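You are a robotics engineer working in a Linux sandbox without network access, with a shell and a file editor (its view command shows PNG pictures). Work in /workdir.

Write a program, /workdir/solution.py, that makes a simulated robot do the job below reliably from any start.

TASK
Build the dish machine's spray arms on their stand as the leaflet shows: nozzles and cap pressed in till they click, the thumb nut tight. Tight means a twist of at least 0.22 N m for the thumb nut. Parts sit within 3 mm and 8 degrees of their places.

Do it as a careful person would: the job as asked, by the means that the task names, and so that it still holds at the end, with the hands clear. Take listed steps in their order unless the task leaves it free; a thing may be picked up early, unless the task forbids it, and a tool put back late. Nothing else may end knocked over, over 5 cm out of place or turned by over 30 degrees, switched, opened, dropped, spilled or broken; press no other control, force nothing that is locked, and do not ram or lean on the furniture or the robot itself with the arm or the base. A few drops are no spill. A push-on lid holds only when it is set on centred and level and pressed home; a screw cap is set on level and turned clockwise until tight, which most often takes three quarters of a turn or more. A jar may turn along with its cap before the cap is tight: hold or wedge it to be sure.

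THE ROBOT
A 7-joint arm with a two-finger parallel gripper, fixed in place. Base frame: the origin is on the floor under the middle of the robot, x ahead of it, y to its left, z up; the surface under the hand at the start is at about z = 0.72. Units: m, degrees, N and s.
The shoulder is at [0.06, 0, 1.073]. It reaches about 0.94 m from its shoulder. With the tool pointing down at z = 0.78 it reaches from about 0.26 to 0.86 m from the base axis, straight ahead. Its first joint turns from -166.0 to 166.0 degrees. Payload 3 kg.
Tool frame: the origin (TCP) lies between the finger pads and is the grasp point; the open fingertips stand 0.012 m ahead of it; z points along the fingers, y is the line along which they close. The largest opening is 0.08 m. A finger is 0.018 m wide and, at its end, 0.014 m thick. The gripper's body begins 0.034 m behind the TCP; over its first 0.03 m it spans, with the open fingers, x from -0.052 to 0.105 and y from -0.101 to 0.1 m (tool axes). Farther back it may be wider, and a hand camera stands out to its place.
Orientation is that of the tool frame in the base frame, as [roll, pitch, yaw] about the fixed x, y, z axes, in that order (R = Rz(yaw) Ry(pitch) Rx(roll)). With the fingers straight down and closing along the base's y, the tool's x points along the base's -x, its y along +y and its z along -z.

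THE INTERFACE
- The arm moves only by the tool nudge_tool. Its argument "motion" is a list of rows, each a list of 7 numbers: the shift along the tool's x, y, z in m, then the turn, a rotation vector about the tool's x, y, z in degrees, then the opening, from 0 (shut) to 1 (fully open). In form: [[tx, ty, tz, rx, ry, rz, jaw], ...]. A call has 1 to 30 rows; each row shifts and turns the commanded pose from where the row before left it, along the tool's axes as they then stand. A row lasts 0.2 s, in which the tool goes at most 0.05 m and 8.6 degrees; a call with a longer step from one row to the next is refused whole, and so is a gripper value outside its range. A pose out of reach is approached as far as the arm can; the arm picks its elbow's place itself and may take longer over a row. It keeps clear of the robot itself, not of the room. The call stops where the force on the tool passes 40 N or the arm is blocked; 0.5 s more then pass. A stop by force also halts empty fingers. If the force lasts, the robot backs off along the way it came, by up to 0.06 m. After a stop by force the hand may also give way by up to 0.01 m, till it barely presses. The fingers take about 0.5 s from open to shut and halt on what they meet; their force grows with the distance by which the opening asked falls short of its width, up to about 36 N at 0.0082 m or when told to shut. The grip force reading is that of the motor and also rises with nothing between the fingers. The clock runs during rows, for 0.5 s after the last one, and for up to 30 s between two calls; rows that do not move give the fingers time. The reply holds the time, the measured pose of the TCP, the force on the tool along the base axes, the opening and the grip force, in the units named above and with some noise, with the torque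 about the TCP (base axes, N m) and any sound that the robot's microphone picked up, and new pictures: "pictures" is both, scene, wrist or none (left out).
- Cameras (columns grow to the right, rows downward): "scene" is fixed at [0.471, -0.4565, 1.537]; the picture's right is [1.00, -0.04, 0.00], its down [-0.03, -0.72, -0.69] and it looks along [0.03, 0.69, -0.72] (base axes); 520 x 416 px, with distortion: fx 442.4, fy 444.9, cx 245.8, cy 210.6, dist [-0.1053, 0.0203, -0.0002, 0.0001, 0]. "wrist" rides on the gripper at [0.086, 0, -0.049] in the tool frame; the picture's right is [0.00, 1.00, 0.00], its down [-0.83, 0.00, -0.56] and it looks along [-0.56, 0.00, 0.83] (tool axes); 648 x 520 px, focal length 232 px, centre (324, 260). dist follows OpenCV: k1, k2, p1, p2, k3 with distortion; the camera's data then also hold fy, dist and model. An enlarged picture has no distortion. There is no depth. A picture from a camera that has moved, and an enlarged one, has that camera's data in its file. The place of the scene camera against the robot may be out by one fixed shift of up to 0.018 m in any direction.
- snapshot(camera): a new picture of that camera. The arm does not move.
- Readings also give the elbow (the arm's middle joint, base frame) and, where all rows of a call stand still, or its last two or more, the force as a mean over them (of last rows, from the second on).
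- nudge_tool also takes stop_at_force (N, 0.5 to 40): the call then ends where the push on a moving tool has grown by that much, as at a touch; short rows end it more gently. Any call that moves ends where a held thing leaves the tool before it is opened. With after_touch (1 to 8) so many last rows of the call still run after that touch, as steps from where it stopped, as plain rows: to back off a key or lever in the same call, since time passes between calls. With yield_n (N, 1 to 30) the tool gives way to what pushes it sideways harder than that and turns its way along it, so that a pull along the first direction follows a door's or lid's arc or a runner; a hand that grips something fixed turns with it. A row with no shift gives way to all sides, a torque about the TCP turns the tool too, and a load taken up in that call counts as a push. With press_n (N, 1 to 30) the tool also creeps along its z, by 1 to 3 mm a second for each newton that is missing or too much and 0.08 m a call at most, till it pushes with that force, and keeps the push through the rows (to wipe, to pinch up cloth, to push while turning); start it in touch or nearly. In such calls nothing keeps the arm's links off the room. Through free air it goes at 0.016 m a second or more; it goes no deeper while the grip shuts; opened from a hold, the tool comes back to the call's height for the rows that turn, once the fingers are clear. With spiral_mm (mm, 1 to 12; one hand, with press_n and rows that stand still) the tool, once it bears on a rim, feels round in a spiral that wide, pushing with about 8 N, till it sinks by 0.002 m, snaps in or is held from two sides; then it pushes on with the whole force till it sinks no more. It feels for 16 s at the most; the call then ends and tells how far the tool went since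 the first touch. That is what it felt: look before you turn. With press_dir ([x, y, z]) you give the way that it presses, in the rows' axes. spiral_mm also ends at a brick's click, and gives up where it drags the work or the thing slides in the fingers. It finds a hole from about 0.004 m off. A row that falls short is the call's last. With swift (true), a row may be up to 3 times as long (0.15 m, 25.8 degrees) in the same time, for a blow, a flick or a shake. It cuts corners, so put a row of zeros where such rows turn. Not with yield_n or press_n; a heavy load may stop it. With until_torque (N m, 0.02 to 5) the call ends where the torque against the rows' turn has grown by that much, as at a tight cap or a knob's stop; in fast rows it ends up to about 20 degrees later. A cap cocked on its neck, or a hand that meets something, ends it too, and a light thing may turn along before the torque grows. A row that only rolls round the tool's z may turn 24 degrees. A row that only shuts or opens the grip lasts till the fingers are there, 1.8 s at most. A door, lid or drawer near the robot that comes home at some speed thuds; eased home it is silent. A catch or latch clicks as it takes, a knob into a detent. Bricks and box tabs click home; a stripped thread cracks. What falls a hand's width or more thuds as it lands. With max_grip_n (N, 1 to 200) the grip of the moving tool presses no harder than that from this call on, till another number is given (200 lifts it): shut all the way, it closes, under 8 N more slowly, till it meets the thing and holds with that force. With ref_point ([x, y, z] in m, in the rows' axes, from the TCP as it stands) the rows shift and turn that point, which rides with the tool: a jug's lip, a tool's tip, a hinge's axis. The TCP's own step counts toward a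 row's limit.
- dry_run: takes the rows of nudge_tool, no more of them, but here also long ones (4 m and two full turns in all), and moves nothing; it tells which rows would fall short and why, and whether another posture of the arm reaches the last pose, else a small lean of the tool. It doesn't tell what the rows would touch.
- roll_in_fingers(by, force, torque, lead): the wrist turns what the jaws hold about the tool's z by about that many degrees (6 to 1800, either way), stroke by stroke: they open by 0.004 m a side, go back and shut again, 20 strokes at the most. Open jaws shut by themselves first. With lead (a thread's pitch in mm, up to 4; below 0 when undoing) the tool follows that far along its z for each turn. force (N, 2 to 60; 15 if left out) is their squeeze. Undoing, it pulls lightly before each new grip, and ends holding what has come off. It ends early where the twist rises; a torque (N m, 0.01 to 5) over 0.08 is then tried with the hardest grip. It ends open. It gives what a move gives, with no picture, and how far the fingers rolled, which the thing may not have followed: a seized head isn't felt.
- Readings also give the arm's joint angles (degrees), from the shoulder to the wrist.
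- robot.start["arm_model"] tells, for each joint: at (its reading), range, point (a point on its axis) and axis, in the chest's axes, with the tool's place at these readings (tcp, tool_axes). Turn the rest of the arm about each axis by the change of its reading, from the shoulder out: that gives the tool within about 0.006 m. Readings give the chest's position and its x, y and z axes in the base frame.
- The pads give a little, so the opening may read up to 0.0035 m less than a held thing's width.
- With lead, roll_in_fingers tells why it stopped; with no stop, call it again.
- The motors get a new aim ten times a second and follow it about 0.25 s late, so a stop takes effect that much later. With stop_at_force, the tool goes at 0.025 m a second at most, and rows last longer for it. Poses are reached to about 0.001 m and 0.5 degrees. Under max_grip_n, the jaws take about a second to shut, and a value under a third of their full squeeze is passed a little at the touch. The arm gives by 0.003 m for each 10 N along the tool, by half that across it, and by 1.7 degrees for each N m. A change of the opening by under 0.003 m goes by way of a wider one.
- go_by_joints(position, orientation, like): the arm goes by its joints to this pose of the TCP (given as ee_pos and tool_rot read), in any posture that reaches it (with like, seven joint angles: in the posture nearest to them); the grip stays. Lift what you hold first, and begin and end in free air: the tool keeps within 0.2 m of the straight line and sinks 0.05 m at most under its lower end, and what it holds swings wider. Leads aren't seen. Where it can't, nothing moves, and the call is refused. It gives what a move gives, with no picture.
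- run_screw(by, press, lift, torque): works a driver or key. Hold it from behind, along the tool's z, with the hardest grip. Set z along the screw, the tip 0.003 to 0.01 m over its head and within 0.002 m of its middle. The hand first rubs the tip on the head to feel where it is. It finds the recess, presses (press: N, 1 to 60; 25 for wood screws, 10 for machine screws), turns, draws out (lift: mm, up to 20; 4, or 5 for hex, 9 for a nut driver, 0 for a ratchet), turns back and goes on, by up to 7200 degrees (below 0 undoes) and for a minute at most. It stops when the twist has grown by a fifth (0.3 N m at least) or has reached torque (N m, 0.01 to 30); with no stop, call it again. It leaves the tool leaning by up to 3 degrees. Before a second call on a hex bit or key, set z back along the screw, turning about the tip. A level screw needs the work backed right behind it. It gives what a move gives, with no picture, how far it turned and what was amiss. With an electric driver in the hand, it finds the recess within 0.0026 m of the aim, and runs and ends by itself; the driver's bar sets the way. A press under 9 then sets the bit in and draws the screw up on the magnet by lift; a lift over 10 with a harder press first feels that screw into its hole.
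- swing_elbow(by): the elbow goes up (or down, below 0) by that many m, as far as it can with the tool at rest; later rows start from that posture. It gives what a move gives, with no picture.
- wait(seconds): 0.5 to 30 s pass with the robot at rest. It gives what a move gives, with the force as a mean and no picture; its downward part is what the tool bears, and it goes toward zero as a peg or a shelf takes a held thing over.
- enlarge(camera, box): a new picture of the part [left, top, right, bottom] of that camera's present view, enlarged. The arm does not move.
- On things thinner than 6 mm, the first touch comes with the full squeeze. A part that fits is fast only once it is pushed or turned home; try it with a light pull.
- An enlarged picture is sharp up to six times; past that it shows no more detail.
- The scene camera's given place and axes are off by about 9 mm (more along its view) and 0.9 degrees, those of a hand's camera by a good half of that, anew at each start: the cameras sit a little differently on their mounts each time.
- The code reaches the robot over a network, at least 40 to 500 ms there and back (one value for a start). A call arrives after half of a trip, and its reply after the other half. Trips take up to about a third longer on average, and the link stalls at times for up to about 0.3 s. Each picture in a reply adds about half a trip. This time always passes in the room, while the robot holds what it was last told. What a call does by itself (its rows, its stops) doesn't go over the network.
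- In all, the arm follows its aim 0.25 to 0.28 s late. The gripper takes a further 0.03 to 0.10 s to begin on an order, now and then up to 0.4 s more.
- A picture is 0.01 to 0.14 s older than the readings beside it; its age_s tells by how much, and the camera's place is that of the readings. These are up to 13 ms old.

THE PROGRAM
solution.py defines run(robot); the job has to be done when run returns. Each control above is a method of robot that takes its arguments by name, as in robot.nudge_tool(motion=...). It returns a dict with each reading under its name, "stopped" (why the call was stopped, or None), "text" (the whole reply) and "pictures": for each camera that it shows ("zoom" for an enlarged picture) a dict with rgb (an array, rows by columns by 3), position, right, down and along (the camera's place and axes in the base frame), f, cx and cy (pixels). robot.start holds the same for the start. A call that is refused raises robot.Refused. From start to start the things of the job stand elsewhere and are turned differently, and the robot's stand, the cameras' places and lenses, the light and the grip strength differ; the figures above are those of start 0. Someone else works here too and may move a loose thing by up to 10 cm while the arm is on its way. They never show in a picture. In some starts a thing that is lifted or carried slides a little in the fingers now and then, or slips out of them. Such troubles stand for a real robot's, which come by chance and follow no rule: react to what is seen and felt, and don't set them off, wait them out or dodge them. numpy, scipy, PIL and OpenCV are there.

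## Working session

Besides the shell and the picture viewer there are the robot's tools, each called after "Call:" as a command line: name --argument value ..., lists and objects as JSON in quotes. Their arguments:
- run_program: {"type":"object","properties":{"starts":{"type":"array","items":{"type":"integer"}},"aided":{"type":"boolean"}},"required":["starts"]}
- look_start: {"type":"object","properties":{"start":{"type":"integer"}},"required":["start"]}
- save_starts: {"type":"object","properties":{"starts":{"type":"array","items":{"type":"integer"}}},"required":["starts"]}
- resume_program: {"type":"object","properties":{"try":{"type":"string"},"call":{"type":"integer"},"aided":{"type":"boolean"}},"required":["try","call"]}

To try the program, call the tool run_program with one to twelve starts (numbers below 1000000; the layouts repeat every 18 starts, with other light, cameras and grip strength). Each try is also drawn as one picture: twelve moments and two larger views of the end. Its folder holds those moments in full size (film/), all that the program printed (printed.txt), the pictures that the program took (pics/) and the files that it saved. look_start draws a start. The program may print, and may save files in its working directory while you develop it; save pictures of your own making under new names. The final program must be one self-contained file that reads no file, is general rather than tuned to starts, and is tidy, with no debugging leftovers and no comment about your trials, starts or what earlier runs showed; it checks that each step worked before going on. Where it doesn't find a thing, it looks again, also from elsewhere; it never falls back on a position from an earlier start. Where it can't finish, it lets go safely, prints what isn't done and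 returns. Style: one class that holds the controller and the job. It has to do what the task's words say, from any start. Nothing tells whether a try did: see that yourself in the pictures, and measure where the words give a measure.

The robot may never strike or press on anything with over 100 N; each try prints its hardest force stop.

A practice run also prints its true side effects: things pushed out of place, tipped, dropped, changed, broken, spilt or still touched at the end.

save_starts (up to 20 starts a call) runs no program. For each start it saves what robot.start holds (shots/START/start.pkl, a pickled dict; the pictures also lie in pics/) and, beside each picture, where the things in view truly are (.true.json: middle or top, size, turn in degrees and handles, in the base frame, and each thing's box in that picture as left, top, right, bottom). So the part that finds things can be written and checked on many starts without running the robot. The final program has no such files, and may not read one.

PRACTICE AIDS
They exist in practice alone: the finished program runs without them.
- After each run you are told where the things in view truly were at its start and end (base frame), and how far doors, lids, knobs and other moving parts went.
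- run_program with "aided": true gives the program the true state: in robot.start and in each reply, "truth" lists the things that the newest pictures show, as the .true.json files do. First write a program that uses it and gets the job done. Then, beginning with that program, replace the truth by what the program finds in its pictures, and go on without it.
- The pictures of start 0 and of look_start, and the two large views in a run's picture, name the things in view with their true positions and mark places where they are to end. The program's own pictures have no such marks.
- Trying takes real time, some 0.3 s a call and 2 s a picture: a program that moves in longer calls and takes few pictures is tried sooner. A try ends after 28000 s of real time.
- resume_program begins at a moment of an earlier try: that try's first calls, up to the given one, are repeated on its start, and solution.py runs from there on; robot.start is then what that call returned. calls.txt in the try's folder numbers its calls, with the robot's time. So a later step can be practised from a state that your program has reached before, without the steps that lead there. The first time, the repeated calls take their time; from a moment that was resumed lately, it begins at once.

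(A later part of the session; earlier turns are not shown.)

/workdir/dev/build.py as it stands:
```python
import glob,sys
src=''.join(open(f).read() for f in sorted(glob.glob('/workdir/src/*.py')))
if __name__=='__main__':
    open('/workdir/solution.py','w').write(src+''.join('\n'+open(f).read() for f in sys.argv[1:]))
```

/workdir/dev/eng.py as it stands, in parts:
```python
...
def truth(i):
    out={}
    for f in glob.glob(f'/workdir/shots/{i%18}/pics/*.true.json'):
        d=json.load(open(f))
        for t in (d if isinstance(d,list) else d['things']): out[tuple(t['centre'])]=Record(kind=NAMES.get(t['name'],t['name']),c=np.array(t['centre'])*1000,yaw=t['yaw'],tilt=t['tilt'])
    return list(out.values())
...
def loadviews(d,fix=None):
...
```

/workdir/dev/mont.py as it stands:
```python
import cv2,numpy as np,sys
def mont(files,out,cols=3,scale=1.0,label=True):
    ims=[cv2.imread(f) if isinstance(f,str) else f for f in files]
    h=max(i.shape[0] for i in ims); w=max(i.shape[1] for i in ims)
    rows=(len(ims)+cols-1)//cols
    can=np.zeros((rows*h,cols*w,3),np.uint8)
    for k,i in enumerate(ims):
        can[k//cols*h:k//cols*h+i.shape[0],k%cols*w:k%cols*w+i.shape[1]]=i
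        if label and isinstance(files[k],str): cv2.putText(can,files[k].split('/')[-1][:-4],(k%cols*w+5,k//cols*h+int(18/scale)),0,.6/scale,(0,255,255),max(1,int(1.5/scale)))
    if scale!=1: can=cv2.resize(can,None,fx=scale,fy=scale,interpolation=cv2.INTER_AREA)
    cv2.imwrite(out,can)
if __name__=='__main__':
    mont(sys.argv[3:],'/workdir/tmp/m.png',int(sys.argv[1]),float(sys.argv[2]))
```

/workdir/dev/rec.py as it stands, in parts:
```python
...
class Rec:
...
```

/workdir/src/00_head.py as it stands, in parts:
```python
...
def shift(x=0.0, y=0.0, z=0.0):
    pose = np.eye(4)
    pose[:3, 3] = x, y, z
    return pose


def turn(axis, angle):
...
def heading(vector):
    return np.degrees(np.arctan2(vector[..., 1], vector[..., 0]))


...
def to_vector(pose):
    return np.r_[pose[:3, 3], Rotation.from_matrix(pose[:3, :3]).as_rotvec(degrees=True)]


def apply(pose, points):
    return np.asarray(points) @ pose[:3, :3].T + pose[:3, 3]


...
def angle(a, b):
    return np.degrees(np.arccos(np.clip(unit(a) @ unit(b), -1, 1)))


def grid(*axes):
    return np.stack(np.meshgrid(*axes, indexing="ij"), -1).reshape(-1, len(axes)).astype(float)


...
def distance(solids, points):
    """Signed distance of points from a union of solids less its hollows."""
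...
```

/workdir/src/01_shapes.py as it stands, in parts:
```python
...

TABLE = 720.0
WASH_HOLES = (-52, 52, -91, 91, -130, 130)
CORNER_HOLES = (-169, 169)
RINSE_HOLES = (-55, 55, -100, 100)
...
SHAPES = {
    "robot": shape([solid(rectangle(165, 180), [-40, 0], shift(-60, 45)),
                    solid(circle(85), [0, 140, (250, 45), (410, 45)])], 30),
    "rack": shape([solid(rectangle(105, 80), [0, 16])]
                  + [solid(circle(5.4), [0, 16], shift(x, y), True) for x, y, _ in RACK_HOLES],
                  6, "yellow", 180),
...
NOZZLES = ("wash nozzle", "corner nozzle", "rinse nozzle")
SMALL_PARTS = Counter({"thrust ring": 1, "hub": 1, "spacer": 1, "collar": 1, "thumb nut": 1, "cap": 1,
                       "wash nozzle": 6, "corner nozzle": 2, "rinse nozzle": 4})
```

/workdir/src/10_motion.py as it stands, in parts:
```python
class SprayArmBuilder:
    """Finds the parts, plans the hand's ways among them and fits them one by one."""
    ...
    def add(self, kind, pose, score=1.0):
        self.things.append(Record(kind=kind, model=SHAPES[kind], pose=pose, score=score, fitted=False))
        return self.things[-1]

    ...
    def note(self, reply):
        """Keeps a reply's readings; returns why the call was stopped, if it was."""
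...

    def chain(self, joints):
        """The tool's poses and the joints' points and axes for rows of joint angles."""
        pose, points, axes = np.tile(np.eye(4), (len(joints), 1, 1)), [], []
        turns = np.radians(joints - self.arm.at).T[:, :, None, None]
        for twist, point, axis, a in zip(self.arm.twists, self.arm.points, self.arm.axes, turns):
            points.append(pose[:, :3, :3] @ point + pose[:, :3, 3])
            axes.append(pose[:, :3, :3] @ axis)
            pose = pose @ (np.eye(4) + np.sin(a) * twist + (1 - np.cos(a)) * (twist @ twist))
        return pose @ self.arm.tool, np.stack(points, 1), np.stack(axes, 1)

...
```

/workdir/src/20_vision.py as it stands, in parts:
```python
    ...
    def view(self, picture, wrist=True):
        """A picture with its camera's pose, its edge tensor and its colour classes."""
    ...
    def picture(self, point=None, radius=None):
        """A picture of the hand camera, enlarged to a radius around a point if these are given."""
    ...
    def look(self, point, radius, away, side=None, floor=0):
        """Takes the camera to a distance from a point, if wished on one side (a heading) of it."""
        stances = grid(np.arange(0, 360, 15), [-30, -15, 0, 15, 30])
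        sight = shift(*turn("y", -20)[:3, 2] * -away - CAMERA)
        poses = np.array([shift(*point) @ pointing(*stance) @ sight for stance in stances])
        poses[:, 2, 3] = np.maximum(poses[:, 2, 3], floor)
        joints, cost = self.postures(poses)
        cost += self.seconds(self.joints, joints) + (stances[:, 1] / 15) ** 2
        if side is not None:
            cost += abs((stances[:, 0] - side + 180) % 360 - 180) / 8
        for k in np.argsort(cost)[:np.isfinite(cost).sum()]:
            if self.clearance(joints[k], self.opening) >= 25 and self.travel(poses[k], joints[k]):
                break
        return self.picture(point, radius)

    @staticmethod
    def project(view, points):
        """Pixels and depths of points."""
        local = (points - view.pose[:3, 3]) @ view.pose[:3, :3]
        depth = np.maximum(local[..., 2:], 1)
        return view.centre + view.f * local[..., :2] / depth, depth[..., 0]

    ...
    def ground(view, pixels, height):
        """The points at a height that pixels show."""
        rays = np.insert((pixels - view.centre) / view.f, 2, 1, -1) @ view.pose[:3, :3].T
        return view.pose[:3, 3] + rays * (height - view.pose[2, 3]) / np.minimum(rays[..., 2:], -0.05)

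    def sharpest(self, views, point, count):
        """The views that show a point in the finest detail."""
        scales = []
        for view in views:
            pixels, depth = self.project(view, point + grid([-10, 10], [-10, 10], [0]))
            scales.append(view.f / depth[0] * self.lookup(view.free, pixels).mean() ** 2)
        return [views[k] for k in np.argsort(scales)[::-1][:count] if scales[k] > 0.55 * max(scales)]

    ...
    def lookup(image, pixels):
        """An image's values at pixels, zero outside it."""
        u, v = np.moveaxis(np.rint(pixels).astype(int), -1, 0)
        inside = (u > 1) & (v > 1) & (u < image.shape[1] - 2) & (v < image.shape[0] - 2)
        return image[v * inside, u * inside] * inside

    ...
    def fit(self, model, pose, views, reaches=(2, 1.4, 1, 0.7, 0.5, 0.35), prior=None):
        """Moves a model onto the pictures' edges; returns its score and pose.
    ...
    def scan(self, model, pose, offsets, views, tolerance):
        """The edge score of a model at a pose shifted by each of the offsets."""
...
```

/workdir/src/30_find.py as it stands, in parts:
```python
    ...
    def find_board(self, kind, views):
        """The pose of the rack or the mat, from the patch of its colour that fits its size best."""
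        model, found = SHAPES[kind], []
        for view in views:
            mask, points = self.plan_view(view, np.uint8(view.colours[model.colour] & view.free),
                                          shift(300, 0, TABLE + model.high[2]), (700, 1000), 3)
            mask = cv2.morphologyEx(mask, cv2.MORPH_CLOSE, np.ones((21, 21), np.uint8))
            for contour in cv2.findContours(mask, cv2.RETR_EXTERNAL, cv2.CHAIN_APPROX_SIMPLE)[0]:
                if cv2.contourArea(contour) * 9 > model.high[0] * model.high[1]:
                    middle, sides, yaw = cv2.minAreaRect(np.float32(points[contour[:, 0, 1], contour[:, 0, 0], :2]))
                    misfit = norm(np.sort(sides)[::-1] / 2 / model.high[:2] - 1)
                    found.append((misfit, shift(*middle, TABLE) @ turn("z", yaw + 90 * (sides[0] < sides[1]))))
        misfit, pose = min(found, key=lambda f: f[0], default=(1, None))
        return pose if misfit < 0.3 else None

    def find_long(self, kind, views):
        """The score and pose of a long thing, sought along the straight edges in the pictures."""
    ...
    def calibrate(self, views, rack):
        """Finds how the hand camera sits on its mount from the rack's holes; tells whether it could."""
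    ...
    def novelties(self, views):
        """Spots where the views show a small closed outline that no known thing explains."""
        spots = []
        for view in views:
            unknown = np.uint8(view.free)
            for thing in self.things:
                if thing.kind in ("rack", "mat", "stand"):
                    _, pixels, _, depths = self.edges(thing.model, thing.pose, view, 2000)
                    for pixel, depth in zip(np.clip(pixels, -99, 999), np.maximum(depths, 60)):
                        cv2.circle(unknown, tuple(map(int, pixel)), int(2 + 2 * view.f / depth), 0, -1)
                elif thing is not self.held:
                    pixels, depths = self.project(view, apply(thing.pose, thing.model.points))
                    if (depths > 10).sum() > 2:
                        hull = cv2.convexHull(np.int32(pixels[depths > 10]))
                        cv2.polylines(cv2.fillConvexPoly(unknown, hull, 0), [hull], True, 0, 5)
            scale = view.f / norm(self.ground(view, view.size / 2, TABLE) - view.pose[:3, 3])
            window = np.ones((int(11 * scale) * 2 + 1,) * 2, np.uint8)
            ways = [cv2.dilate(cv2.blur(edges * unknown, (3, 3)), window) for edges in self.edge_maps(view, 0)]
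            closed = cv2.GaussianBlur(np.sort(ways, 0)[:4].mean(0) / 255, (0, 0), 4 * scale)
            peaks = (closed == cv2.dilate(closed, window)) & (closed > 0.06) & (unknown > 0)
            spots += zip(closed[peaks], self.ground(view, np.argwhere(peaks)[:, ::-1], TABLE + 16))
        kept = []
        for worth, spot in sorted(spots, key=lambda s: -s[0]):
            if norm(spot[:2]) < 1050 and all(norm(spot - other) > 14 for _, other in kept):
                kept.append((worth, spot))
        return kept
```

View /workdir/tmp/m.png

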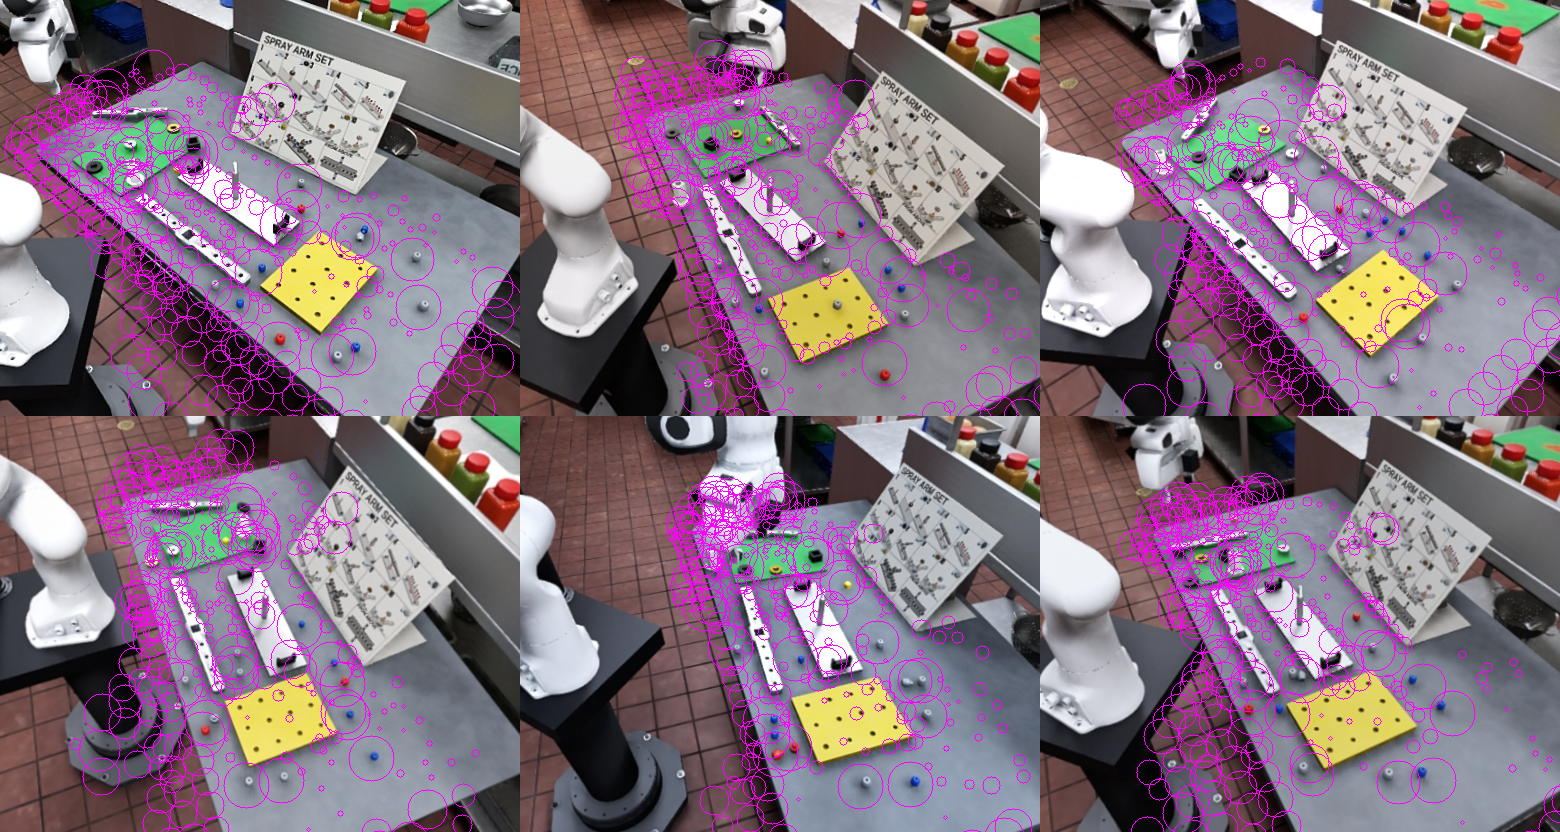

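```bash
cd /workdir && python3 - <<'E'
p='src/30_find.py'; s=open(p).read()
i=s.index('            closed = cv2.GaussianBlur(np.sort')
s=s[:i]+'''            closed = np.sort(ways, 0)[:4].mean(0) / 255
            worth = cv2.GaussianBlur(closed, (0, 0), 4 * scale) - 0.8 * cv2.blur(closed, (int(130 * scale),) * 2)
            peaks = (worth == cv2.dilate(worth, window)) & (worth > 0.2)
            spots += zip(worth[peaks], self.ground(view, np.argwhere(peaks)[:, ::-1], TABLE + 16))
        kept = []
        for _, spot in sorted(spots, key=lambda s: -s[0]):
            if norm(spot[:2]) < 1050 and all(norm(spot - other) > 14 for other in kept):
                kept.append(spot)
        return kept

    def support(self, points):
        """The height of the table or board under points."""
        heights = np.full(len(points), TABLE)
        for thing in self.things:
            if thing.kind in ("mat", "rack", "stand"):
                top = thing.model.solids[0].z[-1]
                local = apply(inv(thing.pose), points) * (1, 1, 0) + (0, 0, top - 2)
                over = (abs(local) < thing.model.high).all(1)
                over[over] = distance(thing.model.solids, local[over]) < -1.4
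                heights[over] = TABLE + top
        return heights

    @staticmethod
    def attitudes(kind, fallen):
        """The ways in which a part may rest, each with the leaning ways that an edge under it allows."""
        model = SHAPES[kind]
        spins = [turn("z", a) for a in range(0, model.period or 1, 15)]
        leans = [turn("z", a) @ turn("y", tilt) @ turn("z", -a) for a, tilt in grid(range(0, 360, 45), [12, 23])]
        if kind in NOZZLES or kind == "cap":
            fallen, leans = True, []
        ways = [(spin, [lean @ spin for lean in leans]) for spin in spins]
        if fallen:
            ways += [(spin @ turn("x", 180), []) for spin in spins if kind not in REVERSIBLE]
            ways += [(turn("z", a) @ turn("y", 100 if kind == "hub" else 90), []) for a in range(0, 360, 20)]
        return ways

    def identify(self, spot, kinds, views, fallen):
        """The score, kind and pose of the part that best explains what the views show at a spot."""
        views = self.sharpest(views, spot, 3)
        corner = np.r_[spot[:2] - 100, 0]
        floor = self.support(corner + grid(range(201), range(201), [0])).reshape(201, 201)

        def resting(model, attitude, places):
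            points = apply(attitude, model.points - model.middle)
            points = points[points[:, 2] < points[:, 2].min() + 12][::4]
            cells = np.rint(places[:, None, :2] + points[:, :2] - corner[:2]).astype(int)
            return np.c_[places[:, :2], (floor[cells[..., 0], cells[..., 1]] - points[:, 2]).max(1)]

        found, around = [], spot + grid(range(-16, 17, 2), range(-16, 17, 2), [0])
        for kind in kinds:
            model = SHAPES[kind]
            if not any(self.lookup(v.colours[model.colour], self.project(v, around)[0]).mean() > 0.04 for v in views):
                continue
            places = around if model.size < 40 else spot + grid(range(-30, 31, 3), range(-30, 31, 3), [0])
            for level, leaning in self.attitudes(kind, fallen):
                flat = resting(model, level, places)
                for attitude in [level] + leaning * bool(np.ptp(flat[:, 2]) > 1):
                    middles = resting(model, attitude, places)
                    middles = middles[(middles[:, 2] < flat[:, 2] - 1) | (attitude is level)]
                    if len(middles):
                        pose = attitude @ shift(*-model.middle)
                        scores = self.scan(model, pose, middles, views, 1.2 if model.size < 40 else 1.6)
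                        found.append((scores.max(), kind, shift(*middles[scores.argmax()]) @ pose))
        fits = []
        for rough, kind, pose in sorted(found, key=lambda f: -f[0]):
            if rough > 0.3 and len(fits) < 8 and sum(f[1] == kind for f in fits) < 4:
                score, pose = self.fit(SHAPES[kind], pose, views, prior=(pose, np.eye(3), (4, 4, 0.7, 6, 6, 12)))
                fits.append((score, kind, pose))
        self.debug = fits
        return max(fits, key=lambda f: f[0], default=(0.0, None, None))

'''
open(p,'w').write(s)
p='src/01_shapes.py'; s=open(p).read()
s=s.replace('SMALL_PARTS =','REVERSIBLE = ("thrust ring", "spacer", "collar")\nSMALL_PARTS =')
open(p,'w').write(s)
E
cat > dev/t6.py <<'E'
exec(open('/workdir/dev/eng.py').read())
Z=np.array([0,0,1.])
def boot(d):
    b,V,C=loadviews(d); W=V[0:12:3]
    f='/workdir/tmp/boot_%s.pkl'%d
    if os.path.exists(f):
        b.camera_fix,th=pickle.load(open(f,'rb'))
        for k,P in th: b.add(k,P)
        for v in V: v.pose=v.given@b.camera_fix
        return b,V,C
    rack=b.add('rack',b.find_board('rack',W)); t=time.time()
    b.calibrate(V[:12],rack); b.calibrate(V[:15],rack)
    M=b.find_board('mat',W); sc,M=b.fit(SHAPES['mat'],M,V[:6],(8,5,3,2,1),(M,np.eye(3),(9,9,.1,.1,.1,5))); b.add('mat',M)
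    for k in ('leaflet','stand','wash arm','rinse arm'):
        sc,P=b.find_long(k,W); b.add(k,P,sc)
    pickle.dump((b.camera_fix,[(t.kind,t.pose) for t in b.things[1:]]),open(f,'wb'))
    return b,V,C
if __name__=='__main__':
  ims=[]
  for d in sys.argv[1:]:
    i=int(d.split('start')[1]); b,V,C=boot(d); T=[v for k,v in enumerate(V[:12]) if k%3]
    t=time.time(); N=b.novelties(T); print(d,len(N),round(time.time()-t,1))
    tr=[x for x in truth(i) if x.kind in SMALL_PARTS]; out=[]
    for s in N[:32]:
        sc,k,P=b.identify(s,SMALL_PARTS,V,False)
        if not k: out.append('-'); continue
        c=apply(P,SHAPES[k].middle); x=min(tr,key=lambda x:norm(x.c-c))
        alt=max([f[0] for f in b.debug if f[1]!=k or angle(f[2][:3,2],P[:3,2])>40],default=0)
        out.append('%s %d/%d t%d%s'%(k[:3]+k[-2:],sc*100,alt*100,angle(P[:3,2],Z),' e%.1f t%d%s'%(norm(x.c-c),x.tilt,'' if x.kind==k else '!'+x.kind) if norm(x.c-c)<30 else ''))
    print(' | '.join(out),round(time.time()-t))
E
python3 dev/t6.py 013_start{0,6} > tmp/a.txt & python3 dev/t6.py 013_start{14,15}; wait; cat tmp/a.txt
```

```text
013_start14 149 0.6
thuut 68/19 t3 | colar 75/44 t1 e1.0 t0 | capap 74/59 t2 e0.8 t0 | rinle 66/36 t1 | thrng 64/26 t2 e1.0 t0 | rinle 53/46 t2 | wasle 38/23 t2 e1.2 t0 | wasle 47/27 t1 e0.7 t0 | wasle 52/27 t0 e1.6 t0 | wasle 57/36 t5 e2.4 t0 | wasle 49/48 t3 e0.5 t0 | spaer 75/36 t1 e0.7 t0 | corle 66/38 t178 e1.8 t180 | rinle 67/46 t1 | hubub 19/18 t0 | wasle 49/28 t3 e0.5 t0 | spaer 75/31 t1 e0.8 t0 | wasle 21/19 t176 | spaer 32/28 t2 | wasle 42/26 t89 | spaer 75/31 t1 e0.7 t0 | wasle 42/37 t87 | wasle 25/25 t86 | spaer 31/20 t1 | corle 56/32 t88 e1.6 t90 | rinle 67/42 t1 | wasle 28/24 t2 | spaer 25/24 t1 | capap 56/30 t88 e4.2 t0 | spaer 22/19 t4 | spaer 19/18 t1 | wasle 28/22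 t84 11
013_start15 171 0.6
corle 54/31 t1 | rinle 60/42 t2 | rinle 58/35 t1 | colar 66/44 t0 e1.7 t0 | wasle 17/17 t84 | thuut 55/25 t2 e1.6 t0 | capap 73/61 t2 e0.9 t0 | wasle 39/26 t1 e0.7 t0 | wasle 52/32 t4 e1.8 t0 | rinle 58/32 t2 | spaer 22/20 t3 | wasle 58/39 t1 e0.9 t0 | hubub 55/50 t0 e1.1 t0 | wasle 63/36 t0 e1.0 t0 | thrng 60/27 t7 e4.0 t12 | rinle 61/46 t6 | wasle 50/27 t2 e1.1 t0 | wasle 23/23 t96 e6.5 t0 | thrng 64/38 t12 e0.7 t12 | wasle 17/16 t91 e5.7 t0 | spaer 72/29 t0 e1.9 t0 | wasle 18/17 t4 e2.8 t0 | thuut 18/17 t2 | spaer 19/19 t4 | spaer 32/29 t1 | wasle 45/29 t1 e0.7 t0 | rinle 32/31 t4 | spaer 33/33 t3 | wasle 35/21 t90 | spaer 24/21 t1 | wasle 27/26 t89 | corle 61/26 t3 e1.5 t0 16
013_start0 166 0.5
thuut 61/35 t3 e1.0 t0 | spaer 31/29 t4 | wasle 53/28 t1 e0.6 t0 | corle 39/38 t3 | wasle 59/39 t2 e0.9 t0 | wasle 40/29 t1 e1.4 t0 | thrng 57/23 t5 e1.6 t0 | colar 63/38 t2 e1.8 t0 | rinle 44/23 t2 | rinle 61/34 t3 | thuut 40/0 t0 | hubub 52/30 t0 e1.0 t0 | capap 74/60 t2 e1.0 t0 | rinle 48/38 t89 e25.8 t90!wash nozzle | wasle 42/23 t90 e1.1 t90 | wasle 26/19 t89 | hubub 24/19 t6 | corle 55/38 t1 e0.9 t0 | rinle 48/13 t89 e25.9 t90!wash nozzle | wasle 54/31 t1 e1.5 t0 | spaer 25/21 t2 | wasle 40/21 t2 e0.8 t0 | rinle 60/44 t3 | spaer 16/14 t1 | spaer 18/17 t2 | spaer 20/18 t1 | wasle 33/26 t97 | spaer 73/41 t1 e1.0 t0 | colar 63/40 t2 e1.8 t0 | thuut 25/23 t1 e27.9 t0!hub | spaer 27/26 t3 | wasle 32/27 t97 14
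013_start6 166 0.6
colar 76/45 t0 e0.7 t0 | corle 71/46 t1 | capap 81/44 t0 e1.2 t0 | wasle 75/36 t0 e0.8 t0 | rinle 68/45 t0 | wasle 60/27 t0 e0.5 t0 | wasle 55/32 t0 e0.5 t0 | wasle 62/35 t0 e0.9 t0 | rinle 70/47 t1 | rinle 66/38 t0 | thuut 63/32 t0 e0.4 t0 | thrng 70/30 t0 e1.1 t0 | rinle 62/43 t0 | corle 48/29 t1 e1.3 t0 | wasle 38/32 t92 | wasle 57/40 t1 e0.9 t0 | - | thrng 70/23 t0 e1.1 t0 | corle 71/45 t1 | rinle 68/41 t0 | thuut 63/25 t0 e0.4 t0 | wasle 29/21 t86 | wasle 58/34 t2 e0.6 t0 | thrng 70/28 t0 e1.1 t0 | wasle 75/48 t99 | wasle 40/40 t87 | wasle 31/26 t86 | wasle 17/13 t92 | corle 48/28 t1 e1.3 t0 | spaer 74/28 t0 e0.8 t0 | wasle 35/30 t89 | hubub 68/44 t0 e0.9 t0 13
```

```bash
cd /workdir && python3 - <<'E'
p='src/30_find.py'; s=open(p).read()
s=s.replace('''"""The pose of the rack or the mat, from the patch of its colour that fits its size best."""''','''"""The score and pose of the rack or the mat, from the patch of its colour that fits its size best."""''')
s=s.replace('''                    found.append((misfit, shift(*middle, TABLE) @ turn("z", yaw + 90 * (sides[0] < sides[1]))))
        misfit, pose = min(found, key=lambda f: f[0], default=(1, None))
        return pose if misfit < 0.3 else None
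''','''                    yaw += 90 * (sides[0] < sides[1])
                    found.append((1 - 2 * misfit, shift(*middle, TABLE) @ turn("z", yaw)))
        return max(found, key=lambda f: f[0], default=(0.0, None))
''')
s+='''    def seek(self, kind, views):
        """The pose of a large thing; more pictures, from elsewhere, join the views until it shows."""
        find = self.find_board if kind in ("rack", "mat") else self.find_long
        bearings = [20, -90, 90, -45, 0, 45]
        while True:
            score, pose = find(kind, views)
            if score > 0.35:
                return pose
            if not bearings:
                raise RuntimeError(f"the {kind} is nowhere to be seen")
            views.append(self.look(apply(turn("z", bearings.pop()), [520, 0, TABLE]), 400, 400, floor=HIGH))

    def survey(self):
        """Looks over the table, calibrates the hand camera and finds the things; tells whether it could."""
        del self.things[1:]
        first = [self.view(self.robot.start["pictures"]["scene"], wrist=False), self.picture()]
        mat, rack = (self.seek(kind, first)[:3, 3] for kind in ("mat", "rack"))
        row = shift(*(mat + rack) / 2) @ turn("z", heading(rack - mat))
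        wide, close = [], []
        for along in (-420, -140, 140, 420):
            wide.append(self.look(apply(row, [along, 0, 0]), 400, 400, floor=HIGH))
            close += [self.picture(apply(row, [along, across, 0]), 185) for across in (-115, 115)]
        rack = self.add("rack", self.seek("rack", wide))
        self.calibrate(wide + close, rack)
        for kind in ("leaflet", "stand"):
            self.add(kind, self.seek(kind, wide))
        for side in heading(self.tool[:3, 0]) + np.array([0, -80, 80]):
            close.append(self.look(rack.pose[:3, 3], 145, 215, side))
        if not self.calibrate(wide + close, rack):
            return False
        return True

'''
open(p,'w').write(s)
p='src/20_vision.py'; s=open(p).read()
s=s.replace('''                break
        return self.picture(point, radius)''','''                break
        self.settle()
        return self.picture(point, radius)''')
open(p,'w').write(s)
p='src/10_motion.py'; s=open(p).read()
s=s.replace('''    def chain(self, joints):''','''    def settle(self):
        self.note(self.robot.wait(seconds=0.5))

    def chain(self, joints):''')
open(p,'w').write(s)
p='src/01_shapes.py'; s=open(p).read()
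s=s.replace('TABLE = 720.0\n','TABLE = 720.0\nHIGH = TABLE + 320\n')
open(p,'w').write(s)
E
cat > dev/x2.py <<'E'
def run(robot):
    robot=Rec(robot); b=SprayArmBuilder(robot); print(b.survey(), *b.debug, [(t.kind,to_vector(t.pose)[[0,1,5]]) for t in b.things[2:]]); print(' '*3000)
E
python3 dev/build.py dev/rec.py dev/x2.py
```

```text
(no output)
```

Call:
run_program --starts '[19,20,21,22,23,25,26,28]'

```text
start 19: the program ran to its end; ended at 36 s after 30 calls; force stops 0; side effects: none; picture: runs/014_start19/film.png
truly, at the start (base frame, m): spindle stand middle [0.452, 0.358, 0.785], turned -46.0 degrees; thrust ring middle [0.147, 0.389, 0.73], turned 171.0 degrees; square hub middle [0.202, 0.482, 0.763], turned 160.0 degrees; long wash arm middle [0.372, 0.222, 0.73], turned -41.0 degrees; square spacer middle [0.332, 0.612, 0.74], turned 152.0 degrees; short rinse arm middle [0.091, 0.538, 0.736], turned -131.0 degrees; bronze collar middle [0.203, 0.709, 0.73], turned 22.0 degrees; thumb nut middle [0.221, 0.566, 0.736], turned -76.0 degrees; spindle cap middle [0.044, 0.585, 0.729], turned 31.0 degrees; wash nozzle middle [0.432, 0.074, 0.732], turned -158.0 degrees; wash nozzle middle [0.637, 0.241, 0.732], turned 7.0 degrees; wash nozzle middle [0.766, 0.211, 0.732], turned 9.0 degrees; wash nozzle middle [0.505, 0.045, 0.732], turned 159.0 degrees; wash nozzle middle [0.509, -0.023, 0.732], turned -133.0 degrees; wash nozzle middle [0.743, 0.172, 0.732], turned -92.0 degrees; corner nozzle middle [0.587, 0.38, 0.732], turned 127.0 degrees
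truly, at the end (base frame, m): spindle stand middle [0.452, 0.358, 0.785], turned -46.0 degrees; thrust ring middle [0.147, 0.389, 0.73], turned 171.0 degrees; square hub middle [0.202, 0.482, 0.763], turned 160.0 degrees; long wash arm middle [0.372, 0.222, 0.73], turned -41.0 degrees; square spacer middle [0.332, 0.612, 0.74], turned 152.0 degrees; short rinse arm middle [0.091, 0.538, 0.736], turned -131.0 degrees; bronze collar middle [0.203, 0.709, 0.73], turned 22.0 degrees; thumb nut middle [0.221, 0.566, 0.736], turned -76.0 degrees; spindle cap middle [0.044, 0.585, 0.729], turned 31.0 degrees; wash nozzle middle [0.432, 0.074, 0.732], turned -158.0 degrees; wash nozzle middle [0.637, 0.241, 0.732], turned 7.0 degrees; wash nozzle middle [0.766, 0.211, 0.732], turned 9.0 degrees; wash nozzle middle [0.505, 0.045, 0.732], turned 159.0 degrees; wash nozzle middle [0.509, -0.023, 0.732], turned -133.0 degrees; wash nozzle middle [0.743, 0.172, 0.732], turned -92.0 degrees; corner nozzle middle [0.587, 0.38, 0.732], turned 127.0 degrees

start 20: the program ran to its end; ended at 54 s after 30 calls; force stops 0; side effects: none; picture: runs/014_start20/film.png
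truly, at the start (base frame, m): spindle stand middle [0.405, 0.375, 0.785], turned -43.0 degrees; thrust ring middle [0.415, 0.605, 0.725], turned 102.0 degrees; square hub middle [0.202, 0.489, 0.763], turned -116.0 degrees; long wash arm middle [0.316, 0.27, 0.73], turned -46.0 degrees; square spacer middle [0.113, 0.515, 0.74], turned 89.0 degrees; short rinse arm middle [0.206, 0.748, 0.736], turned -44.0 degrees; bronze collar middle [0.136, 0.445, 0.733], turned -110.0 degrees; thumb nut middle [-0.007, 0.548, 0.732], turned -143.0 degrees; spindle cap middle [0.016, 0.649, 0.729], turned 151.0 degrees; wash nozzle middle [0.756, 0.019, 0.732], turned -95.0 degrees; wash nozzle middle [0.502, 0.182, 0.732], turned -24.0 degrees; wash nozzle middle [0.372, 0.103, 0.732], turned -57.0 degrees; wash nozzle middle [0.498, 0.011, 0.732], turned -111.0 degrees; wash nozzle middle [0.772, 0.174, 0.732], turned 92.0 degrees; wash nozzle middle [0.539, 0.223, 0.732], turned 128.0 degrees; corner nozzle middle [0.55, 0.494, 0.732], turned -160.0 degrees
truly, at the end (base frame, m): spindle stand middle [0.405, 0.375, 0.785], turned -43.0 degrees; thrust ring middle [0.415, 0.605, 0.725], turned 102.0 degrees; square hub middle [0.202, 0.489, 0.763], turned -116.0 degrees; long wash arm middle [0.316, 0.27, 0.73], turned -46.0 degrees; square spacer middle [0.113, 0.515, 0.74], turned 89.0 degrees; short rinse arm middle [0.206, 0.748, 0.736], turned -44.0 degrees; bronze collar middle [0.136, 0.445, 0.733], turned -110.0 degrees; thumb nut middle [-0.007, 0.548, 0.732], turned -143.0 degrees; spindle cap middle [0.016, 0.649, 0.729], turned 151.0 degrees; wash nozzle middle [0.756, 0.019, 0.732], turned -95.0 degrees; wash nozzle middle [0.502, 0.182, 0.732], turned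 -24.0 degrees; wash nozzle middle [0.372, 0.103, 0.732], turned -57.0 degrees; wash nozzle middle [0.498, 0.011, 0.732], turned -111.0 degrees; wash nozzle middle [0.772, 0.174, 0.732], turned 92.0 degrees; wash nozzle middle [0.539, 0.223, 0.732], turned 128.0 degrees; corner nozzle middle [0.55, 0.494, 0.732], turned -160.0 degrees

start 21: the program ran to its end; ended at 34 s after 30 calls; force stops 0; side effects: none; picture: runs/014_start21/film.png
truly, at the start (base frame, m): spindle stand middle [0.467, 0.468, 0.785], turned -43.0 degrees; thrust ring middle [0.303, 0.782, 0.725], turned 90.0 degrees; square hub middle [0.261, 0.57, 0.76], turned 140.0 degrees; long wash arm middle [0.322, 0.341, 0.73], turned -42.0 degrees; square spacer middle [0.184, 0.594, 0.74], turned -116.0 degrees; short rinse arm middle [0.054, 0.727, 0.734], turned 81.0 degrees; bronze collar middle [0.25, 0.313, 0.725], turned -73.0 degrees; thumb nut middle [0.296, 0.666, 0.736], turned -11.0 degrees; spindle cap middle [0.243, 0.699, 0.736], turned -127.0 degrees; wash nozzle middle [0.524, 0.09, 0.732], turned 76.0 degrees; wash nozzle middle [0.746, 0.047, 0.732], turned 24.0 degrees; wash nozzle middle [0.547, 0.271, 0.732], turned 135.0 degrees; wash nozzle middle [0.467, 0.295, 0.732], turned 33.0 degrees; wash nozzle middle [0.693, 0.379, 0.732], turned 137.0 degrees; wash nozzle middle [0.654, 0.432, 0.732], turned 142.0 degrees; corner nozzle middle [0.299, 0.252, 0.732], turned -115.0 degrees
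truly, at the end (base frame, m): spindle stand middle [0.467, 0.468, 0.785], turned -43.0 degrees; square hub middle [0.261, 0.57, 0.76], turned 140.0 degrees; long wash arm middle [0.322, 0.341, 0.73], turned -42.0 degrees; bronze collar middle [0.25, 0.313, 0.725], turned -73.0 degrees; wash nozzle middle [0.524, 0.09, 0.732], turned 76.0 degrees; wash nozzle middle [0.746, 0.047, 0.732], turned 24.0 degrees; wash nozzle middle [0.547, 0.271, 0.732], turned 135.0 degrees; wash nozzle middle [0.467, 0.295, 0.732], turned 33.0 degrees; wash nozzle middle [0.693, 0.379, 0.732], turned 137.0 degrees; wash nozzle middle [0.654, 0.432, 0.732], turned 142.0 degrees; corner nozzle middle [0.299, 0.252, 0.732], turned -115.0 degrees; rinse nozzle middle [0.643, 0.353, 0.732], turned 6.0 degrees; rinse nozzle middle [0.426, 0.15, 0.732], turned 65.0 degrees; rinse nozzle middle [0.789, 0.232, 0.732], turned -71.0 degrees; rinse nozzle middle [0.793, 0.129, 0.732], turned 171.0 degrees; nozzle rack middle [0.614, 0.197, 0.728], turned -45.0 degrees

start 22: the program ran to its end; ended at 39 s after 30 calls; force stops 0; side effects: none; picture: runs/014_start22/film.png
truly, at the start (base frame, m): spindle stand middle [0.449, 0.464, 0.785], turned -45.0 degrees; thrust ring middle [0.238, 0.654, 0.733], turned 15.0 degrees; square hub middle [0.315, 0.712, 0.763], turned -51.0 degrees; long wash arm middle [0.305, 0.31, 0.73], turned -49.0 degrees; square spacer middle [0.094, 0.79, 0.732], turned 156.0 degrees; short rinse arm middle [0.175, 0.622, 0.736], turned -46.0 degrees; bronze collar middle [0.202, 0.776, 0.733], turned -142.0 degrees; thumb nut middle [0.104, 0.486, 0.728], turned 113.0 degrees; spindle cap middle [0.321, 0.619, 0.729], turned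 -110.0 degrees; wash nozzle middle [0.61, 0.429, 0.732], turned 82.0 degrees; wash nozzle middle [0.795, 0.227, 0.732], turned 21.0 degrees; wash nozzle middle [0.701, 0.337, 0.732], turned 65.0 degrees; wash nozzle middle [0.551, 0.066, 0.732], turned 73.0 degrees; wash nozzle middle [0.772, 0.296, 0.732], turned 26.0 degrees; wash nozzle middle [0.414, 0.29, 0.732], turned 40.0 degrees; corner nozzle middle [0.477, 0.08, 0.732], turned 156.0 degrees
truly, at the end (base frame, m): spindle stand middle [0.449, 0.464, 0.785], turned -45.0 degrees; thrust ring middle [0.238, 0.654, 0.733], turned 15.0 degrees; square hub middle [0.315, 0.712, 0.763], turned -51.0 degrees; long wash arm middle [0.305, 0.31, 0.73], turned -49.0 degrees; square spacer middle [0.094, 0.79, 0.732], turned 156.0 degrees; short rinse arm middle [0.175, 0.622, 0.736], turned -46.0 degrees; bronze collar middle [0.202, 0.776, 0.733], turned -142.0 degrees; thumb nut middle [0.104, 0.486, 0.728], turned 113.0 degrees; spindle cap middle [0.321, 0.619, 0.729], turned -110.0 degrees; wash nozzle middle [0.61, 0.429, 0.732], turned 82.0 degrees; wash nozzle middle [0.795, 0.227, 0.732], turned 21.0 degrees; wash nozzle middle [0.701, 0.337, 0.732], turned 65.0 degrees; wash nozzle middle [0.551, 0.066, 0.732], turned 73.0 degrees; wash nozzle middle [0.772, 0.296, 0.732], turned 26.0 degrees; wash nozzle middle [0.414, 0.29, 0.732], turned 40.0 degrees; corner nozzle middle [0.477, 0.08, 0.732], turned 156.0 degrees

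start 23: the program ran to its end; ended at 39 s after 30 calls; force stops 0; side effects: none; picture: runs/014_start23/film.png
truly, at the start (base frame, m): spindle stand middle [0.402, 0.399, 0.785], turned -44.0 degrees; thrust ring middle [0.276, 0.698, 0.733], turned 53.0 degrees; square hub middle [0.209, 0.618, 0.763], turned 175.0 degrees; long wash arm middle [0.284, 0.32, 0.73], turned -46.0 degrees; square spacer middle [0.443, 0.543, 0.732], turned 23.0 degrees; short rinse arm middle [-0.009, 0.697, 0.733], turned 5.0 degrees; bronze collar middle [0.131, 0.643, 0.733], turned -101.0 degrees; thumb nut middle [0.082, 0.446, 0.728], turned -142.0 degrees; spindle cap middle [0.176, 0.761, 0.736], turned -91.0 degrees; wash nozzle middle [0.288, 0.222, 0.732], turned 143.0 degrees; wash nozzle middle [0.452, 0.089, 0.732], turned -154.0 degrees; wash nozzle middle [0.596, -0.038, 0.732], turned 167.0 degrees; wash nozzle middle [0.678, 0.038, 0.732], turned 144.0 degrees; wash nozzle middle [0.42, 0.143, 0.732], turned 165.0 degrees; wash nozzle middle [0.731, 0.283, 0.732], turned 111.0 degrees; corner nozzle middle [0.598, 0.39, 0.732], turned -67.0 degrees
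truly, at the end (base frame, m): spindle stand middle [0.402, 0.399, 0.785], turned -44.0 degrees; square hub middle [0.209, 0.618, 0.763], turned 175.0 degrees; long wash arm middle [0.284, 0.32, 0.73], turned -46.0 degrees; square spacer middle [0.443, 0.543, 0.732], turned 23.0 degrees; short rinse arm middle [-0.009, 0.697, 0.733], turned 5.0 degrees; bronze collar middle [0.131, 0.643, 0.733], turned -101.0 degrees; thumb nut middle [0.082, 0.446, 0.728], turned -142.0 degrees; spindle cap middle [0.176, 0.761, 0.736], turned -91.0 degrees; wash nozzle middle [0.288, 0.222, 0.732], turned 143.0 degrees; wash nozzle middle [0.452, 0.089, 0.732], turned -154.0 degrees; wash nozzle middle [0.596, -0.038, 0.732], turned 167.0 degrees; wash nozzle middle [0.678, 0.038, 0.732], turned 144.0 degrees; wash nozzle middle [0.42, 0.143, 0.732], turned 165.0 degrees; wash nozzle middle [0.731, 0.283, 0.732], turned 111.0 degrees; corner nozzle middle [0.598, 0.39, 0.732], turned -67.0 degrees; corner nozzle middle [0.476, 0.209, 0.732], turned 84.0 degrees

start 25: the program ran to its end; ended at 42 s after 30 calls; force stops 0; side effects: none; picture: runs/014_start25/film.png
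truly, at the start (base frame, m): spindle stand middle [0.402, 0.345, 0.785], turned -45.0 degrees; thrust ring middle [-0.028, 0.479, 0.725], turned 52.0 degrees; square hub middle [0.473, 0.502, 0.755], turned -21.0 degrees; long wash arm middle [0.279, 0.233, 0.73], turned -46.0 degrees; square spacer middle [0.121, 0.434, 0.74], turned 1.0 degrees; short rinse arm middle [0.07, 0.637, 0.735], turned 38.0 degrees; bronze collar middle [0.269, 0.527, 0.733], turned 63.0 degrees; thumb nut middle [0.308, 0.577, 0.736], turned 145.0 degrees; spindle cap middle [0.095, 0.326, 0.729], turned 67.0 degrees; wash nozzle middle [0.172, 0.246, 0.732], turned 20.0 degrees; wash nozzle middle [0.423, 0.164, 0.732], turned -110.0 degrees; wash nozzle middle [0.784, 0.105, 0.732], turned -171.0 degrees; wash nozzle middle [0.73, 0.172, 0.732], turned -146.0 degrees; wash nozzle middle [0.676, 0.017, 0.732], turned -116.0 degrees; wash nozzle middle [0.52, 0.175, 0.732], turned 121.0 degrees; corner nozzle middle [0.503, 0.438, 0.732], turned 21.0 degrees
truly, at the end (base frame, m): spindle stand middle [0.402, 0.345, 0.785], turned -45.0 degrees; thrust ring middle [-0.028, 0.479, 0.725], turned 52.0 degrees; square hub middle [0.473, 0.502, 0.755], turned -21.0 degrees; long wash arm middle [0.279, 0.233, 0.73], turned -46.0 degrees; square spacer middle [0.121, 0.434, 0.74], turned 1.0 degrees; short rinse arm middle [0.07, 0.637, 0.735], turned 38.0 degrees; bronze collar middle [0.269, 0.527, 0.733], turned 63.0 degrees; thumb nut middle [0.308, 0.577, 0.736], turned 145.0 degrees; spindle cap middle [0.095, 0.326, 0.729], turned 67.0 degrees; wash nozzle middle [0.172, 0.246, 0.732], turned 20.0 degrees; wash nozzle middle [0.423, 0.164, 0.732], turned -110.0 degrees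; wash nozzle middle [0.784, 0.105, 0.732], turned -171.0 degrees; wash nozzle middle [0.73, 0.172, 0.732], turned -146.0 degrees; wash nozzle middle [0.676, 0.017, 0.732], turned -116.0 degrees; wash nozzle middle [0.52, 0.175, 0.732], turned 121.0 degrees; corner nozzle middle [0.503, 0.438, 0.732], turned 21.0 degrees

start 26: the program ran to its end; ended at 45 s after 30 calls; force stops 0; side effects: none; picture: runs/014_start26/film.png
truly, at the start (base frame, m): spindle stand middle [0.458, 0.005, 0.785], turned -90.0 degrees; thrust ring middle [0.249, 0.298, 0.725], turned -173.0 degrees; square hub middle [0.275, 0.399, 0.758], turned -71.0 degrees; long wash arm middle [0.301, 0.026, 0.73], turned -90.0 degrees; square spacer middle [0.527, 0.348, 0.74], turned 46.0 degrees; short rinse arm middle [0.444, 0.425, 0.736], turned -1.0 degrees; bronze collar middle [0.593, 0.339, 0.732], turned -64.0 degrees; thumb nut middle [0.412, 0.266, 0.736], turned -88.0 degrees; spindle cap middle [0.622, 0.198, 0.729], turned -27.0 degrees; wash nozzle middle [0.558, -0.304, 0.732], turned 87.0 degrees; wash nozzle middle [0.547, -0.418, 0.732], turned 143.0 degrees; wash nozzle middle [0.359, -0.175, 0.732], turned 116.0 degrees; wash nozzle middle [0.469, -0.46, 0.732], turned -147.0 degrees; wash nozzle middle [0.256, -0.199, 0.732], turned -136.0 degrees; wash nozzle middle [0.567, -0.249, 0.732], turned -52.0 degrees; corner nozzle middle [0.299, -0.227, 0.732], turned 104.0 degrees
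truly, at the end (base frame, m): spindle stand middle [0.458, 0.005, 0.785], turned -90.0 degrees; thrust ring middle [0.249, 0.298, 0.725], turned -173.0 degrees; square hub middle [0.275, 0.399, 0.758], turned -71.0 degrees; long wash arm middle [0.301, 0.026, 0.73], turned -90.0 degrees; short rinse arm middle [0.444, 0.425, 0.736], turned -1.0 degrees; wash nozzle middle [0.558, -0.304, 0.732], turned 87.0 degrees; wash nozzle middle [0.547, -0.418, 0.732], turned 143.0 degrees; wash nozzle middle [0.359, -0.175, 0.732], turned 116.0 degrees; wash nozzle middle [0.469, -0.46, 0.732], turned -147.0 degrees; wash nozzle middle [0.256, -0.199, 0.732], turned -136.0 degrees; wash nozzle middle [0.567, -0.249, 0.732], turned -52.0 degrees; corner nozzle middle [0.299, -0.227, 0.732], turned 104.0 degrees; corner nozzle middle [0.62, -0.152, 0.732], turned -74.0 degrees; rinse nozzle middle [0.61, -0.251, 0.732], turned -59.0 degrees; rinse nozzle middle [0.262, -0.307, 0.732], turned -123.0 degrees; rinse nozzle middle [0.602, -0.344, 0.732], turned 145.0 degrees

start 28: the program ran to its end; ended at 31 s after 30 calls; force stops 0; side effects: none; picture: runs/014_start28/film.png
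truly, at the start (base frame, m): spindle stand middle [0.469, -0.067, 0.785], turned -84.0 degrees; thrust ring middle [0.497, 0.19, 0.733], turned 3.0 degrees; square hub middle [0.428, 0.206, 0.763], turned 81.0 degrees; long wash arm middle [0.308, -0.04, 0.73], turned -90.0 degrees; square spacer middle [0.547, 0.281, 0.74], turned -32.0 degrees; short rinse arm middle [0.475, 0.445, 0.728], turned -168.0 degrees; bronze collar middle [0.571, 0.185, 0.73], turned -42.0 degrees; thumb nut middle [0.291, 0.36, 0.736], turned 171.0 degrees; spindle cap middle [0.339, 0.362, 0.736], turned 56.0 degrees; wash nozzle middle [0.58, -0.356, 0.732], turned -70.0 degrees; wash nozzle middle [0.47, -0.451, 0.732], turned -120.0 degrees; wash nozzle middle [0.284, -0.309, 0.732], turned 147.0 degrees; wash nozzle middle [0.359, -0.216, 0.732], turned -115.0 degrees; wash nozzle middle [0.292, -0.411, 0.732], turned -176.0 degrees; wash nozzle middle [0.35, -0.533, 0.732], turned -103.0 degrees; corner nozzle middle [0.408, -0.472, 0.732], turned -155.0 degrees
truly, at the end (base frame, m): spindle stand middle [0.469, -0.067, 0.785], turned -84.0 degrees; thrust ring middle [0.497, 0.19, 0.733], turned 3.0 degrees; square hub middle [0.428, 0.206, 0.763], turned 81.0 degrees; long wash arm middle [0.308, -0.04, 0.73], turned -90.0 degrees; square spacer middle [0.547, 0.281, 0.74], turned -32.0 degrees; short rinse arm middle [0.475, 0.445, 0.728], turned -168.0 degrees; bronze collar middle [0.571, 0.185, 0.73], turned -42.0 degrees; thumb nut middle [0.291, 0.36, 0.736], turned 171.0 degrees; spindle cap middle [0.339, 0.362, 0.736], turned 56.0 degrees; wash nozzle middle [0.58, -0.356, 0.732], turned -70.0 degrees; wash nozzle middle [0.47, -0.451, 0.732], turned -120.0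 degrees; wash nozzle middle [0.284, -0.309, 0.732], turned 147.0 degrees; wash nozzle middle [0.359, -0.216, 0.732], turned -115.0 degrees; wash nozzle middle [0.292, -0.411, 0.732], turned -176.0 degrees; wash nozzle middle [0.35, -0.533, 0.732], turned -103.0 degrees; corner nozzle middle [0.408, -0.472, 0.732], turned -155.0 degrees
```

```bash
cd /workdir && for d in runs/014*; do head -1 $d/printed.txt | sed 's/array//g' | tr -s ' ' | cut -c1-200; done; cut -c1-150 runs/014_start20/trace.txt | grep -v "enlar\|wait"
```

```text
True [ 3.3 1.8 -0.3 0. 0.6 -0.7 2.8 -2.3 0.1 -0. ] 0.06567498749416245 [12, 9, 7, 8, 12, 12, 12] [('leaflet', ([582.2, 501.8, -48.6])), ('stand', ([452. , 355.5, 134. ]))]
True [-7. 6.9 6.6 -0.1 -0.3 -0.3 -4.9 10.5 -0. 0.1] 0.05214367811856846 [11, 10, 11, 12, 11] [('leaflet', ([151.4, 915.2, 46.1])), ('stand', ([416.5, 369.9, 137.3]))]
True [-6.1 -2.8 0.6 -0. 0.4 -0.5 -0. 5.2 0. 0.6] 0.06736870535928574 [8, 8, 8, 10, 12, 12, 11] [('leaflet', ([611. , 568.2, -52.2])), ('stand', ([471.5, 467.8, -43. ]))]
True [-1.3 -0.7 1.2 -0.1 -0.4 0.4 0.6 -1.3 -0.1 -0.1] 0.05659616627212927 [11, 10, 11, 12, 11, 12] [('leaflet', ([589.2, 538.3, -49.6])), ('stand', ([447.7, 465.7, -45.3]))]
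True [ 3.1 -2.1 -15. -0.1 -0.3 0.5 -0.2 -0.3 -0. -0.1] 0.0480330325803493 [12, 12, 8, 9, 12, 12, 12] [('leaflet', ([524.1, 553. , -38.4])), ('stand', ([400.8, 399.1, -43.8]))]
True [-3.1 -2.4 3.7 0. -0.5 -0.2 3.2 -1.6 0. -0.1] 0.07897286642849187 [11, 9, 12, 12, 11] [('leaflet', ([492.3, 569.4, -45.8])), ('stand', ([400. , 341.8, -45. ]))]
True [ 3.4 -0.3 7.3 -0.3 -0.1 -0.1 -0.1 0.8 0.2 -0.2] 0.1057482624988495 [8, 11, 6, 10, 11, 12, 12] [('leaflet', ([682. , 89.2, -82.8])), ('stand', ([457.3, 4.4, -89.9]))]
True [-1.1 4.1 -9.9 -0.2 -0.3 0.2 1.5 -0.8 -0.1 -0. ] 0.17793157319124475 [9, 10, 9, 12, 12, 11] [('leaflet', ([691. , 10.4, -93. ])), ('stand', ([469.3, -67.9, 95.9]))]
1/ 0 None snaps picture<survey
5/ 1 4.2 go_by swing<travel<look<survey p[ 169.6 666.6 1046.2] r[-179.9 0. -15.1] F[-0.2 0.2 -0.6] Mz0.02 w80.1 q[ 78 24 3 90 -1 67 -84]
12/ 1 10.3 go_by swing<travel<look<survey p[ 358.7 469.8 1046.7] r[179.9 -0.1 0.1] F[-0.5 -0.6 0. ] Mz-0.01 w80.1 q[ 59 3 -2 119 0 58 -122]
22/ 1 17.0 go_by swing<travel<look<survey p[ 543.9 261.8 1047. ] r[179.8 -0.1 0.1] F[-0.7 0.1 -0.4] Mz0.02 w80.1 q[ 42 2 -14 120 0 58 -152] LIKE[ 28 2
30/ 1 23.1 go_by swing<travel<look<survey p[ 728.3 65.7 1046.4] r[-179.8 0.1 15. ] F[ 0.1 -0.6 -1.1] Mz0.00 w80.1 q[ 4 23 2 91 0 66 -189]
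54/ 9 37.6 go_by swing<travel<look<survey p[613.5 119.1 872.8] r[-179.9 0. 15. ] F[-0.7 -0.8 0.5] Mz-0.01 w80.1 q[ 10 20 2 124 -1 36 -182]
60/ 9 43.1 go_by swing<travel<look<survey p[619.1 132.4 872.9] r[179.9 0.1 -60.3] F[ 0.3 -0.2 -0.8] Mz0.04 w80.1 q[ 14 21 -1 122 1 37 -107]
67/ 10 51.5 go_by swing<travel<look<survey p[625.9 109.4 873.1] r[179.9 0. 89.7] F[ 0. 0.1 -0.8] Mz-0.01 w80.1 q[ 14 21 -3 122 2 37 100]
```

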